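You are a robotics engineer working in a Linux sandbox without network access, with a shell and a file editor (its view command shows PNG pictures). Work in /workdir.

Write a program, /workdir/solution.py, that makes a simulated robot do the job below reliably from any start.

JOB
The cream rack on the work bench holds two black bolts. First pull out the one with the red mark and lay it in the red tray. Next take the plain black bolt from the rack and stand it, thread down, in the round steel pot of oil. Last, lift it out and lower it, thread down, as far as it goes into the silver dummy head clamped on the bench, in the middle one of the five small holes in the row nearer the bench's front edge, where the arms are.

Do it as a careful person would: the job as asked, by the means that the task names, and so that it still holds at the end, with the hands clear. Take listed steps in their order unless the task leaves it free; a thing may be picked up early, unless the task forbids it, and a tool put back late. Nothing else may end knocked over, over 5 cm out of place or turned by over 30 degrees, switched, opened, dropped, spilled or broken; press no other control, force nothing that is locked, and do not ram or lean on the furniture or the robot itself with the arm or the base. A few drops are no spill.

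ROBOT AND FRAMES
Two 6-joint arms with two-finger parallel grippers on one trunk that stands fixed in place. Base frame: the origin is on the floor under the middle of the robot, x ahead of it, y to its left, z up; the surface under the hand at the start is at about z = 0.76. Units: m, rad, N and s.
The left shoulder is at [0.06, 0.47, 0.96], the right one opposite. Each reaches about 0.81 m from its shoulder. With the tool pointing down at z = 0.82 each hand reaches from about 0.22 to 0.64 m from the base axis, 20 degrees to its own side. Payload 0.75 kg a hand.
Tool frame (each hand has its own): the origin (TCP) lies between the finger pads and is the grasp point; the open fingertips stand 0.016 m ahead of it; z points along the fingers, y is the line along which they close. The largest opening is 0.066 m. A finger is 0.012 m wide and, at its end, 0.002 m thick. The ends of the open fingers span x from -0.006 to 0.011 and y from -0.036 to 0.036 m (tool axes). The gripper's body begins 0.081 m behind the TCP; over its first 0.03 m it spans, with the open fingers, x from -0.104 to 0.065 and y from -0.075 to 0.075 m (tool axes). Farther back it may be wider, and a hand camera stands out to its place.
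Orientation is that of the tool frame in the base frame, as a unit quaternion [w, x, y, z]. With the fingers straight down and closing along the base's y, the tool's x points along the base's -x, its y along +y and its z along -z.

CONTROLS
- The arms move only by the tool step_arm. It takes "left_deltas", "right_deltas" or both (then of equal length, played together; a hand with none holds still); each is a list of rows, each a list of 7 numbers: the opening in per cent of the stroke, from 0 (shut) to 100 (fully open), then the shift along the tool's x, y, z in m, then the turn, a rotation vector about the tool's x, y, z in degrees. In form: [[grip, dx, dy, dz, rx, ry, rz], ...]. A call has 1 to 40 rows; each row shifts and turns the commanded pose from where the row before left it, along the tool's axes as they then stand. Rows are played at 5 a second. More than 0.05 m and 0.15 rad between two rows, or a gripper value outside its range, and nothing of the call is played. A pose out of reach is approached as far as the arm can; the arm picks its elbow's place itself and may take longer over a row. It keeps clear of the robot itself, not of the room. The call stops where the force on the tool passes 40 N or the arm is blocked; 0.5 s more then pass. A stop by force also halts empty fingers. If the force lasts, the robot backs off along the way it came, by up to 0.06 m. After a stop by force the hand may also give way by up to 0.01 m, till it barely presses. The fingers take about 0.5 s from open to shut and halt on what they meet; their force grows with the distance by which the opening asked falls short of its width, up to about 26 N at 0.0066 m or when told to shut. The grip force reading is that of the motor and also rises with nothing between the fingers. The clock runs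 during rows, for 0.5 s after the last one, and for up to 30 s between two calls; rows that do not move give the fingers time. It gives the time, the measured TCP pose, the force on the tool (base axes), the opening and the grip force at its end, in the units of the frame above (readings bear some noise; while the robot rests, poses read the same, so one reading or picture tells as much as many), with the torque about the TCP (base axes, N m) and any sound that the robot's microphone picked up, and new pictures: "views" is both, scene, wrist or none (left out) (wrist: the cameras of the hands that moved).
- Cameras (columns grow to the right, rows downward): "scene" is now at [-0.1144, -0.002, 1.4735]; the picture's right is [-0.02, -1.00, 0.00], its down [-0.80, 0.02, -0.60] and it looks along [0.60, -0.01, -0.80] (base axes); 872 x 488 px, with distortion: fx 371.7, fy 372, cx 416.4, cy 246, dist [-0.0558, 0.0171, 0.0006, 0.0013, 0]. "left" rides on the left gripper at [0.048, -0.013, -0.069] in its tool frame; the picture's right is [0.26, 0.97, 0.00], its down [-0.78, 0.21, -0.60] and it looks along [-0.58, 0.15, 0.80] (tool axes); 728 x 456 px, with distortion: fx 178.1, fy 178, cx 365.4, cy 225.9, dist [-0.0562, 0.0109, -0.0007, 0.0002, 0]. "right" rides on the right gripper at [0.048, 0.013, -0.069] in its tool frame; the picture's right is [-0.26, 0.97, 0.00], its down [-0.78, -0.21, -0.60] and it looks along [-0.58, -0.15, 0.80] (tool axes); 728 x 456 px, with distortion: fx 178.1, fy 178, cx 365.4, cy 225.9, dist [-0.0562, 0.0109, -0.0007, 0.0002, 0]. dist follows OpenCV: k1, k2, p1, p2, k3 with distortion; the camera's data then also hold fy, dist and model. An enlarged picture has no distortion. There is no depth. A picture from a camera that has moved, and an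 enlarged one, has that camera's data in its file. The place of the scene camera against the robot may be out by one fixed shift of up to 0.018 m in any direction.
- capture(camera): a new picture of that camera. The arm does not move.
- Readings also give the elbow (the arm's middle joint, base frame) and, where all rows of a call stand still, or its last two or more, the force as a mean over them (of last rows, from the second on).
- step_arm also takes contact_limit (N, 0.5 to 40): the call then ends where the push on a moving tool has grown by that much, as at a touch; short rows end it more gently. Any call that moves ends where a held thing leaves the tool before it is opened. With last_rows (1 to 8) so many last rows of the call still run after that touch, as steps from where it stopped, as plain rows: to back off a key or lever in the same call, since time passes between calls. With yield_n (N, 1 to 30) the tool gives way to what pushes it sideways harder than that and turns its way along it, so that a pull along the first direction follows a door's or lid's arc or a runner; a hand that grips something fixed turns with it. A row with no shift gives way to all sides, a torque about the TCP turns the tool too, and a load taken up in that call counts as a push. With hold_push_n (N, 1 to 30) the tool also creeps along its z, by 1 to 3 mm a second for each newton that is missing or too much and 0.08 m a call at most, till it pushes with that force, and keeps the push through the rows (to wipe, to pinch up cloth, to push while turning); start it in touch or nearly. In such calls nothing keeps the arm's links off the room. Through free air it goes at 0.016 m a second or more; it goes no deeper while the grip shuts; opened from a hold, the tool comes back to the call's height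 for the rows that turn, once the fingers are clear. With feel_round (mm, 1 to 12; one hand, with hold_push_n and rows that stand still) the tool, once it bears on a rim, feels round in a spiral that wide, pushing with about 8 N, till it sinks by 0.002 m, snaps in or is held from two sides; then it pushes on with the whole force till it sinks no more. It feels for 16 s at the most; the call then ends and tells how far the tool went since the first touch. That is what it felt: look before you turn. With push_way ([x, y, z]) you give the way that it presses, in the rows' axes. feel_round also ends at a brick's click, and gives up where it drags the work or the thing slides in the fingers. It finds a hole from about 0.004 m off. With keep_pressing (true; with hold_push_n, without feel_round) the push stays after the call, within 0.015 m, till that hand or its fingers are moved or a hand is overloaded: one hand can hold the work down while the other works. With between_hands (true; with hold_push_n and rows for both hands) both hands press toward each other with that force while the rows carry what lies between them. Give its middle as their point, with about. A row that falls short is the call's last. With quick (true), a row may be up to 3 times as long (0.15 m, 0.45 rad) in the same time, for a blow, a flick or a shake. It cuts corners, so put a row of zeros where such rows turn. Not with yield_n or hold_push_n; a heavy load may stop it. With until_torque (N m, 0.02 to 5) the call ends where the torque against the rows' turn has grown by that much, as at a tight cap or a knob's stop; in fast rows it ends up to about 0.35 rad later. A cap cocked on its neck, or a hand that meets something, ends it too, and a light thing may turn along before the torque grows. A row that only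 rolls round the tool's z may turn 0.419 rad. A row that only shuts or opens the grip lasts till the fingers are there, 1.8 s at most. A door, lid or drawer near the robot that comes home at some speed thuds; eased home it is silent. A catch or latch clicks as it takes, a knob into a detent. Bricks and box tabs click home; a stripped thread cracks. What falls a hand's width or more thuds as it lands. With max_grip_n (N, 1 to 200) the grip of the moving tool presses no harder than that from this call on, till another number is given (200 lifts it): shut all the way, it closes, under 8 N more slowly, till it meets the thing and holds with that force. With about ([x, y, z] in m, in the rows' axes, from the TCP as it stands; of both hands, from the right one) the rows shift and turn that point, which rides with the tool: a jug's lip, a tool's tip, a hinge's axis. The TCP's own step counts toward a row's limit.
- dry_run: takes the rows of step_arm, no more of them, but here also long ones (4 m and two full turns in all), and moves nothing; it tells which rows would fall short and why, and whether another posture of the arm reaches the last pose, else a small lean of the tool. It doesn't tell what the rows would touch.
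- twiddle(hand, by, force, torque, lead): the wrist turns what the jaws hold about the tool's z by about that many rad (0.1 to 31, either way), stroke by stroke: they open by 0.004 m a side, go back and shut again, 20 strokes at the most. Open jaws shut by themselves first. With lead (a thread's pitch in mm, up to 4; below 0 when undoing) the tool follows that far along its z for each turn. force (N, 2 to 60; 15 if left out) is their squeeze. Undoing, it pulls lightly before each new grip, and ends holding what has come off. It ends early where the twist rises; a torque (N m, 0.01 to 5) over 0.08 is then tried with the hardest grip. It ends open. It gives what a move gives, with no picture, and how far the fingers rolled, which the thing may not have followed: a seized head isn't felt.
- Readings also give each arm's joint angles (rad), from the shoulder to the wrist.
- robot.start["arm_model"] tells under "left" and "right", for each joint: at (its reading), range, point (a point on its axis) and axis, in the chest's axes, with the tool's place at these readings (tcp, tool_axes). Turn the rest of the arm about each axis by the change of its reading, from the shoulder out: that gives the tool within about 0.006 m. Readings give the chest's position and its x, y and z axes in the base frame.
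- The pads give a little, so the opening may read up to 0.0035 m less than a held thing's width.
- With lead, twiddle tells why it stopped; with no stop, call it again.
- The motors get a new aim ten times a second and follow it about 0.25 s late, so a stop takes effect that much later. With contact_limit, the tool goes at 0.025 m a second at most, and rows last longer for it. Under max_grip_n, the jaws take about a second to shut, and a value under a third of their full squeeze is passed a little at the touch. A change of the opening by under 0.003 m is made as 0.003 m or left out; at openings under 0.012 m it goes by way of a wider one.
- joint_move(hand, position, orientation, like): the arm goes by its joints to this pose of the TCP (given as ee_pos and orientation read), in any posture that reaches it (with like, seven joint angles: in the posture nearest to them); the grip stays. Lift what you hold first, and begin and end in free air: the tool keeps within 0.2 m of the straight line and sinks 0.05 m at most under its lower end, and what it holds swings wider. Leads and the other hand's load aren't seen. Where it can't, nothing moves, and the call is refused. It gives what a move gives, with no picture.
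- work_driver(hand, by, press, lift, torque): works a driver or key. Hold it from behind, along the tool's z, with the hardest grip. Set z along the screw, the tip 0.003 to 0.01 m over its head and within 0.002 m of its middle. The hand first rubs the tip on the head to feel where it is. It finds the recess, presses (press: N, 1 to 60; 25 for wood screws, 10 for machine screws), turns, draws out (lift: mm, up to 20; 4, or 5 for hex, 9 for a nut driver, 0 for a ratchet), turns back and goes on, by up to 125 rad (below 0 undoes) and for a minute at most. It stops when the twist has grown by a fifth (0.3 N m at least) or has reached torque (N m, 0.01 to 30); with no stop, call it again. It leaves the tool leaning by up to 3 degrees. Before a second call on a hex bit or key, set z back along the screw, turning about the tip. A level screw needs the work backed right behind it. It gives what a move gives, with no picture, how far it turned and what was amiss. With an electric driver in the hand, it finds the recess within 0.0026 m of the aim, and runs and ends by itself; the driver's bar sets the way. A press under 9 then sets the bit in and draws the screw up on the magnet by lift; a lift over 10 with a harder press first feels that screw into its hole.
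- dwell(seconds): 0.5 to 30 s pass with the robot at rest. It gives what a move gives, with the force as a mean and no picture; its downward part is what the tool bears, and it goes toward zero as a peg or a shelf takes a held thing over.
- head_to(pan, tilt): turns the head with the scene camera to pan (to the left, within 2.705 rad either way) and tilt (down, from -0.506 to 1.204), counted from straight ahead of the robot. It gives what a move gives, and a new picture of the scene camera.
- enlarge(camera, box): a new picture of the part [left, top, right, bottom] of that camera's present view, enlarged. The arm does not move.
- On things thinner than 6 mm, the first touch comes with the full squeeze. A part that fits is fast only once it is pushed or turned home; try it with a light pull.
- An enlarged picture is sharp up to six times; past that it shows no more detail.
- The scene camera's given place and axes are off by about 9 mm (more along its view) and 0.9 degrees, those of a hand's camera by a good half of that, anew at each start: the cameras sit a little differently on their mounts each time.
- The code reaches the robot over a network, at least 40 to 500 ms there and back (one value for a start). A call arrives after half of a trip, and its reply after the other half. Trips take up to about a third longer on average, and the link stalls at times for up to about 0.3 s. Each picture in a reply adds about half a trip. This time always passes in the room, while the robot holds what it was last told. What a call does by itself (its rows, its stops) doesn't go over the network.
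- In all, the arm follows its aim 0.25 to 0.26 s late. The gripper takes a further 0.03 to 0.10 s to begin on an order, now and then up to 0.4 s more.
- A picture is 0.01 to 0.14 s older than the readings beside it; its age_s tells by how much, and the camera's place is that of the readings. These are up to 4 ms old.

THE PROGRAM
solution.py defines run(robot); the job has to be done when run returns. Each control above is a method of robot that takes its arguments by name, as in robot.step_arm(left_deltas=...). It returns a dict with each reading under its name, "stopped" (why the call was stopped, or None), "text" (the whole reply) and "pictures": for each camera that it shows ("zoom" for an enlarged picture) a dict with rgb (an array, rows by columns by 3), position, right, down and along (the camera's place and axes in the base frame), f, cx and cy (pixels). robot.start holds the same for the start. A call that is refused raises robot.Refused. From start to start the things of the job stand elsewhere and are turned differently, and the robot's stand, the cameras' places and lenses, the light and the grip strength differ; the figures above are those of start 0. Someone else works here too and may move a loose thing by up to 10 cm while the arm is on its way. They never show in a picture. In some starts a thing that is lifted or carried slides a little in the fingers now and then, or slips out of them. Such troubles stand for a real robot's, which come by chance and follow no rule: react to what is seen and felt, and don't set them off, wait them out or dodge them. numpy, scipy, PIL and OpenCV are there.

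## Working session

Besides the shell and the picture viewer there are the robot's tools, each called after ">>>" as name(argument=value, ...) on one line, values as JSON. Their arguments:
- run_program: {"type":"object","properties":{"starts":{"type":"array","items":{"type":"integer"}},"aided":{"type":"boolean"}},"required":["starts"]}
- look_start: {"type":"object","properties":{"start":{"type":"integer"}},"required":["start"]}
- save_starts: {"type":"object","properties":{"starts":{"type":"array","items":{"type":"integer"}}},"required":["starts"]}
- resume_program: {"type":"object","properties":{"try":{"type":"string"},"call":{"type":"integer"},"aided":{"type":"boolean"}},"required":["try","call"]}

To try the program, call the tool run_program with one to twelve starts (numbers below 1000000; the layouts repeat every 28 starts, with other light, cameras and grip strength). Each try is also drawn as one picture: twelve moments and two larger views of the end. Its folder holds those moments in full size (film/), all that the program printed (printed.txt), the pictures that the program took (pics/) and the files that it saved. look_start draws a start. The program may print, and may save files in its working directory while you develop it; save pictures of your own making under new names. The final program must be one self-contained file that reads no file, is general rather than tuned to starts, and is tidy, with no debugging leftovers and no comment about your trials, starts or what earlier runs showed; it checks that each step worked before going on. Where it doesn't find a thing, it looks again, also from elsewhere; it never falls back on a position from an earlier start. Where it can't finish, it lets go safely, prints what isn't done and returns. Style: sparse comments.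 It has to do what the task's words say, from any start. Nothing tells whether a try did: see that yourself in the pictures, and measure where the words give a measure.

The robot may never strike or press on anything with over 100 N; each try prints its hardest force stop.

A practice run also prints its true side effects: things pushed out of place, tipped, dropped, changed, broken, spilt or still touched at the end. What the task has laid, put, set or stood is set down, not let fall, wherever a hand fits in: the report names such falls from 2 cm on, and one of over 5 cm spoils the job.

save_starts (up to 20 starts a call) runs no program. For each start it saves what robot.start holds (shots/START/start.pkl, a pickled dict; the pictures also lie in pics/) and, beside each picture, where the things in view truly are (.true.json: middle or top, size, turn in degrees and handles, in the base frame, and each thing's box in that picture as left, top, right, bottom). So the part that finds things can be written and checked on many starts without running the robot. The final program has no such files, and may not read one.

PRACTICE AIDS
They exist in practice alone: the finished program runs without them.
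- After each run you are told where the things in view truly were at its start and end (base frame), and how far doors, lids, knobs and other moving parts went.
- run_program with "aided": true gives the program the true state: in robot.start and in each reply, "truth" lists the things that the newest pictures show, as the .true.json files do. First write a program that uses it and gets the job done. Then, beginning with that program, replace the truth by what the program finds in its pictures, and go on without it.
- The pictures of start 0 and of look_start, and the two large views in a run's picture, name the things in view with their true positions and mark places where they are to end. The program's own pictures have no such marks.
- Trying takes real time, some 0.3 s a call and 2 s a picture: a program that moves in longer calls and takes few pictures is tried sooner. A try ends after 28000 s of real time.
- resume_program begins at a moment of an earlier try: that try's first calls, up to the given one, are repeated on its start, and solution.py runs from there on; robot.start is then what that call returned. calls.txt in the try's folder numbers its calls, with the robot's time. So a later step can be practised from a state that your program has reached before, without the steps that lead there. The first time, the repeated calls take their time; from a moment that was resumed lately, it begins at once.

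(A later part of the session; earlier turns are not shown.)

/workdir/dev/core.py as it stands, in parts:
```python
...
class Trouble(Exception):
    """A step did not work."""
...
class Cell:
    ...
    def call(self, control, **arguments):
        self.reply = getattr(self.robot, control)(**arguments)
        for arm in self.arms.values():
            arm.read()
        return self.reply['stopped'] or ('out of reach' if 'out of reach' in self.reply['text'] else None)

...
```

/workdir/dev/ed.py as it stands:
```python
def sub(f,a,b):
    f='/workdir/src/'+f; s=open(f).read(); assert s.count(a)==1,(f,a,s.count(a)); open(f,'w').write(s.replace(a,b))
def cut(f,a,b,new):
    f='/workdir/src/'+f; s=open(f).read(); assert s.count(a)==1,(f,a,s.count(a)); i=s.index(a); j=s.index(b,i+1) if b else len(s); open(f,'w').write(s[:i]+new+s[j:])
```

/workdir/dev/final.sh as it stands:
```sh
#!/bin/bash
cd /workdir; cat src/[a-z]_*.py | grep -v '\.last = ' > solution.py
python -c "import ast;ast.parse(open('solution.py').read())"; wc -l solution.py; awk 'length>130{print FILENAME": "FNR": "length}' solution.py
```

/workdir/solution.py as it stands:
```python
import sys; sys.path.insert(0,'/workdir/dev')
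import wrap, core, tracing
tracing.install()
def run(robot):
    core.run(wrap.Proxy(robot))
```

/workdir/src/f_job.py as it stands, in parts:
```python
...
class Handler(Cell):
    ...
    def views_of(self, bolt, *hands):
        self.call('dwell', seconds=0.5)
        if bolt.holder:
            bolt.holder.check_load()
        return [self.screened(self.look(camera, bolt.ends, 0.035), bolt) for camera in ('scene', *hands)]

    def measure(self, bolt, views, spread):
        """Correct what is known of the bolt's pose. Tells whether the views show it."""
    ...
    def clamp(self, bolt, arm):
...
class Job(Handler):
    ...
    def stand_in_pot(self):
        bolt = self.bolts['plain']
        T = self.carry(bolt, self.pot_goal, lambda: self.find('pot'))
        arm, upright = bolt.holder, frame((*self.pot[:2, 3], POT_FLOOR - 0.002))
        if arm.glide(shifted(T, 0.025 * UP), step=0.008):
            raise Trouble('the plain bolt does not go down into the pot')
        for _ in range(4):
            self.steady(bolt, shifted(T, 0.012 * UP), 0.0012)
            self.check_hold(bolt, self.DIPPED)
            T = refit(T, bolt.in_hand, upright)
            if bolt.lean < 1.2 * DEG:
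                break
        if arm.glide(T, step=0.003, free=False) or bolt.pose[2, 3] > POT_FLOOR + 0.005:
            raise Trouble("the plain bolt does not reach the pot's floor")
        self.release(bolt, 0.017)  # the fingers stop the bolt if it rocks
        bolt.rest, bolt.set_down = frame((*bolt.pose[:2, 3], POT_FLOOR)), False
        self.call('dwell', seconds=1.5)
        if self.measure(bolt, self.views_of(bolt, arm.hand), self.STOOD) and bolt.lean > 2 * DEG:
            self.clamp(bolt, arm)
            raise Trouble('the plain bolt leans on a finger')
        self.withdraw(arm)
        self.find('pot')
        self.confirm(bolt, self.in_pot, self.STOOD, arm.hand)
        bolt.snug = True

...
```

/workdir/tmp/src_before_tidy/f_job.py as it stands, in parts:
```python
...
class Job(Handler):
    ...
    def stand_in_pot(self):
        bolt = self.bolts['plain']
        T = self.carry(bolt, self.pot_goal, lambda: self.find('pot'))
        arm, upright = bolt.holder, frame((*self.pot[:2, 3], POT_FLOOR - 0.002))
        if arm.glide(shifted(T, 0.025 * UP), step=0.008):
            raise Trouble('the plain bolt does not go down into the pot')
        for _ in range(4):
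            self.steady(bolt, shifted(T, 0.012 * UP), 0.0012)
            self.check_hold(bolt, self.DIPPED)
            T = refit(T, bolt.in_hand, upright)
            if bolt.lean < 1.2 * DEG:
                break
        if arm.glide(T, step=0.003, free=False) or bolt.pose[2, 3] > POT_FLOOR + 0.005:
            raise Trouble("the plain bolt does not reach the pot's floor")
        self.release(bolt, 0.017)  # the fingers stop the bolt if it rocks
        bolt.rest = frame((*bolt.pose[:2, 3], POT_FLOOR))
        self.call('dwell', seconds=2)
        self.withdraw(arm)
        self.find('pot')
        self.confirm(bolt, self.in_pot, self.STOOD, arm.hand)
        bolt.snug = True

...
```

```bash
cd /workdir; python - <<'E'
import sys; sys.path.insert(0,'dev')
from ed import *
sub('f_job.py',"""        self.call('dwell', seconds=1.5)
        if self.measure(bolt, self.views_of(bolt, arm.hand), self.STOOD) and bolt.lean > 2 * DEG:
            self.clamp(bolt, arm)
            raise Trouble('the plain bolt leans on a finger')
""","""        self.call('dwell', seconds=2)
""")
E
sed -n '/^#224/,$p' runs/049_start2334/log.txt | grep "measure\|seize\|TROUBLE\|==\|search" | grep -v red-mark | cut -c1-200 | head -20; sed -n '/^#12[0-9]/,/^#136/p' runs/049_start2001/log.txt | head -14 | cut -c1-200
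```

```text
#224 measure False [ 5.6 21. ] plain centre [ 417.6 -186.2  835. ] tilt 0.0 [0. 0.] truth(#224) [ 409. -153.  823.] tilt 69
#246 measure True [ 9.6 31.7] plain centre [ 407.1 -189.8  834.5] tilt 29.1 [-27.8  -1.4] truth(#246) [ 409. -153.  823.] tilt 69
#246 == set_in_head t 437.6
#246 == pick_up t 437.6
#246 seize left cost 8.5 h 110.3 slant 35.0 az -47.1 [-69.  59.  58. -73. -22.  92.]
#252 measure False [ 3.4 19.4] plain centre [ 407.1 -189.8  834.5] tilt 29.1 [-27.8  -1.4] truth(#252) [ 409. -153.  823.] tilt 69
TROUBLE the plain bolt is not where it was
#272 == search plain centre [ 407.1 -189.8  834.5] tilt 29.1 [-27.8  -1.4]
#281 searched plain centre [ 405.9 -151.1  822.5] tilt 69.2 [-18.8  50.1] truth(#279) [ 409. -153.  823.] tilt 69
#281 == set_in_head t 506.2
#281 == pick_up t 506.2
#281 seize right cost 11.6 h 112.6 slant 22.0 az -150.5 [ 46.  40.  72.   3.  77. -69.]
#287 measure True [22.1 45. ] plain centre [ 404.5 -151.9  824.5] tilt 68.8 [-18.7  50.1] truth(#287) [ 409. -153.  823.] tilt 69
#290 seized plain centre [ 405.  -151.7  824.4] tilt 68.8 [-18.8  50. ] grip h 112.6 slant 22.0 ahead 5.6 y 0.0
#296 measure True [17.6 25. ] plain centre [579.8  47.8 967.9] tilt 3.6 [-3.4 -1.1] grip h 113.4 slant 25.9 ahead 4.7 y -0.2 truth(#296) [587.  47. 968.] tilt 3
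#301 measure True [18.9 27. ] plain centre [579.4  47.1 951.7] tilt 0.3 [0.  0.3] grip h 114.3 slant 26.0 ahead 5.9 y -0.9 truth(#301) [585.  46. 952.] tilt 1
#305 measure True [18.7 27. ] plain centre [579.2  46.  952.6] tilt 0.2 [0.1 0.2] grip h 113.3 slant 26.0 ahead 6.2 y -1.0 truth(#305) [584.  45. 952.] tilt 1
#317 measure True [5.4 7. ] plain centre [578.2  46.1 840.6] tilt 0.0 [-0. -0.] truth(#317) [583.  45. 843.] tilt 0
#321 measure True [5.4 7. ] plain centre [578.   46.1 840.5] tilt 0.1 [-0.1 -0. ] truth(#321) [583.  45. 843.] tilt 0
#327 measure True [5.4 7. ] plain centre [578.   46.2 840.5] tilt 0.1 [-0.1 -0.1] truth(#327) [583.  45. 843.] tilt 0
#120    ease right [301.9  -3.7 862. ] miss [-1.   0.2  0.6] [0.1 0.2 0.1] tip miss [-1.3  0.3  0.6] F [2. 1. 6.] 
#121    ease right [301.8  -4.1 861.6] miss [-1.1 -0.1  0.2] [-0.3  0.   0.1] tip miss [-1.1 -0.6  0.2] F [2. 1. 4.] 
#122    ease right [304.2  -3.3 862. ] miss [1.4 0.6 0.6] [ 0.2 -0.1 -0.2] tip miss [1.6 1.  0.6] F [1. 1. 6.] 
#123    ease right [302.7  -4.7 862. ] miss [-0.2 -0.8  0.6] [ 0.1 -0.2 -0. ] tip miss [ 0.  -0.6  0.6] F [3. 2. 6.] 
#126 measure True [11. 23.] plain centre [301.1  -0.4 846.7] tilt 1.9 [-0.7  1.8] grip h 85.6 slant 47.2 ahead 3.4 y 0.5 truth(#126) [297.  -6. 847.] tilt 1
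#127    ease right [303.6  -6.  859. ] miss [-0.1  0.2 -0.6] [-0.   0.1  0.2] tip miss [-0.3  0.1 -0.6] F [4. 3. 6.] 
#130 measure True [13. 25.] plain centre [302.3  -2.7 844.1] tilt 3.9 [ 3.2 -2.3] grip h 85.6 slant 49.9 ahead 1.8 y 3.5 truth(#130) [298.  -6. 844.] tilt 2
#131    ease right [302.4  -4.2 859.8] miss [-0.2 -0.1  0.2] [ 0.1  0.  -0. ] tip miss [-0.2  0.   0.2] F [3. 2. 5.] 
#134 measure True [10.6 26. ] plain centre [302.6  -1.9 844.5] tilt 1.2 [1.2 0. ] grip h 85.7 slant 50.0 ahead 1.5 y 4.2 truth(#134) [298.  -5. 845.] tilt 2
#135    glide right [302.5  -1.5 849.1] miss [0.9 2.1 1.4] [ 0.3  0.3 -0.4] tip miss [0.5 2.5 1.4] F [2. 0. 8.] 
#136   grip right 0.017 -> 0.0171
```

```bash
cd /workdir && bash dev/final.sh && wc solution.py && grep -n '.\{121,\}' solution.py; grep -n '#' solution.py | head -100
```

```text
1814 solution.py
 1814 10641 86660 solution.py
21:# Sizes of the things, in m.
32:# Holes as x, y, z and radius, from the middle of the top face.
39:# The robot. Joint angles are kept with the right arm's signs and without the fixed third joint.
54:# ---------------------------------------------------------------- geometry
126:# ---------------------------------------------------------------- kinematics
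179:# ---------------------------------------------------------------- clearance
191:# Sections through a finger: z, least x, greatest x, thickness.
246:# ---------------------------------------------------------------- pictures
454:# ---------------------------------------------------------------- calibration
459:    # Shift and tilt of the base, joint offsets, sag under load, link lengths, camera mount.
548:                return (off - np.clip(off, -1.5, 1.5).mean()) / noise  # blur shifts all rims alike
578:# ---------------------------------------------------------------- finding things
647:# Places along a bolt at which its outline is tested, and its radius there.
819:# ---------------------------------------------------------------- arms
955:# ---------------------------------------------------------------- the cell
960:    # Where the hands go to be calibrated: place from the head, swerve, pitch and roll in degrees.
1020:    # Obstacles
1074:            if abs(arm.q[4]) < 8 * DEG:  # rows can stick where the wrist is straight
1124:# ---------------------------------------------------------------- planning
1275:# ---------------------------------------------------------------- handling bolts
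1280:    # Cost, height over the tip, slant, and how far ahead of the TCP the bolt is.
1288:    # Spreads for measure_bolt.
1299:        if spare.lost:  # the fence beyond the bench's end looks like bolts
1579:# ---------------------------------------------------------------- the job
1691:        self.release(bolt, 0.017)  # the fingers stop the bolt if it rocks
```

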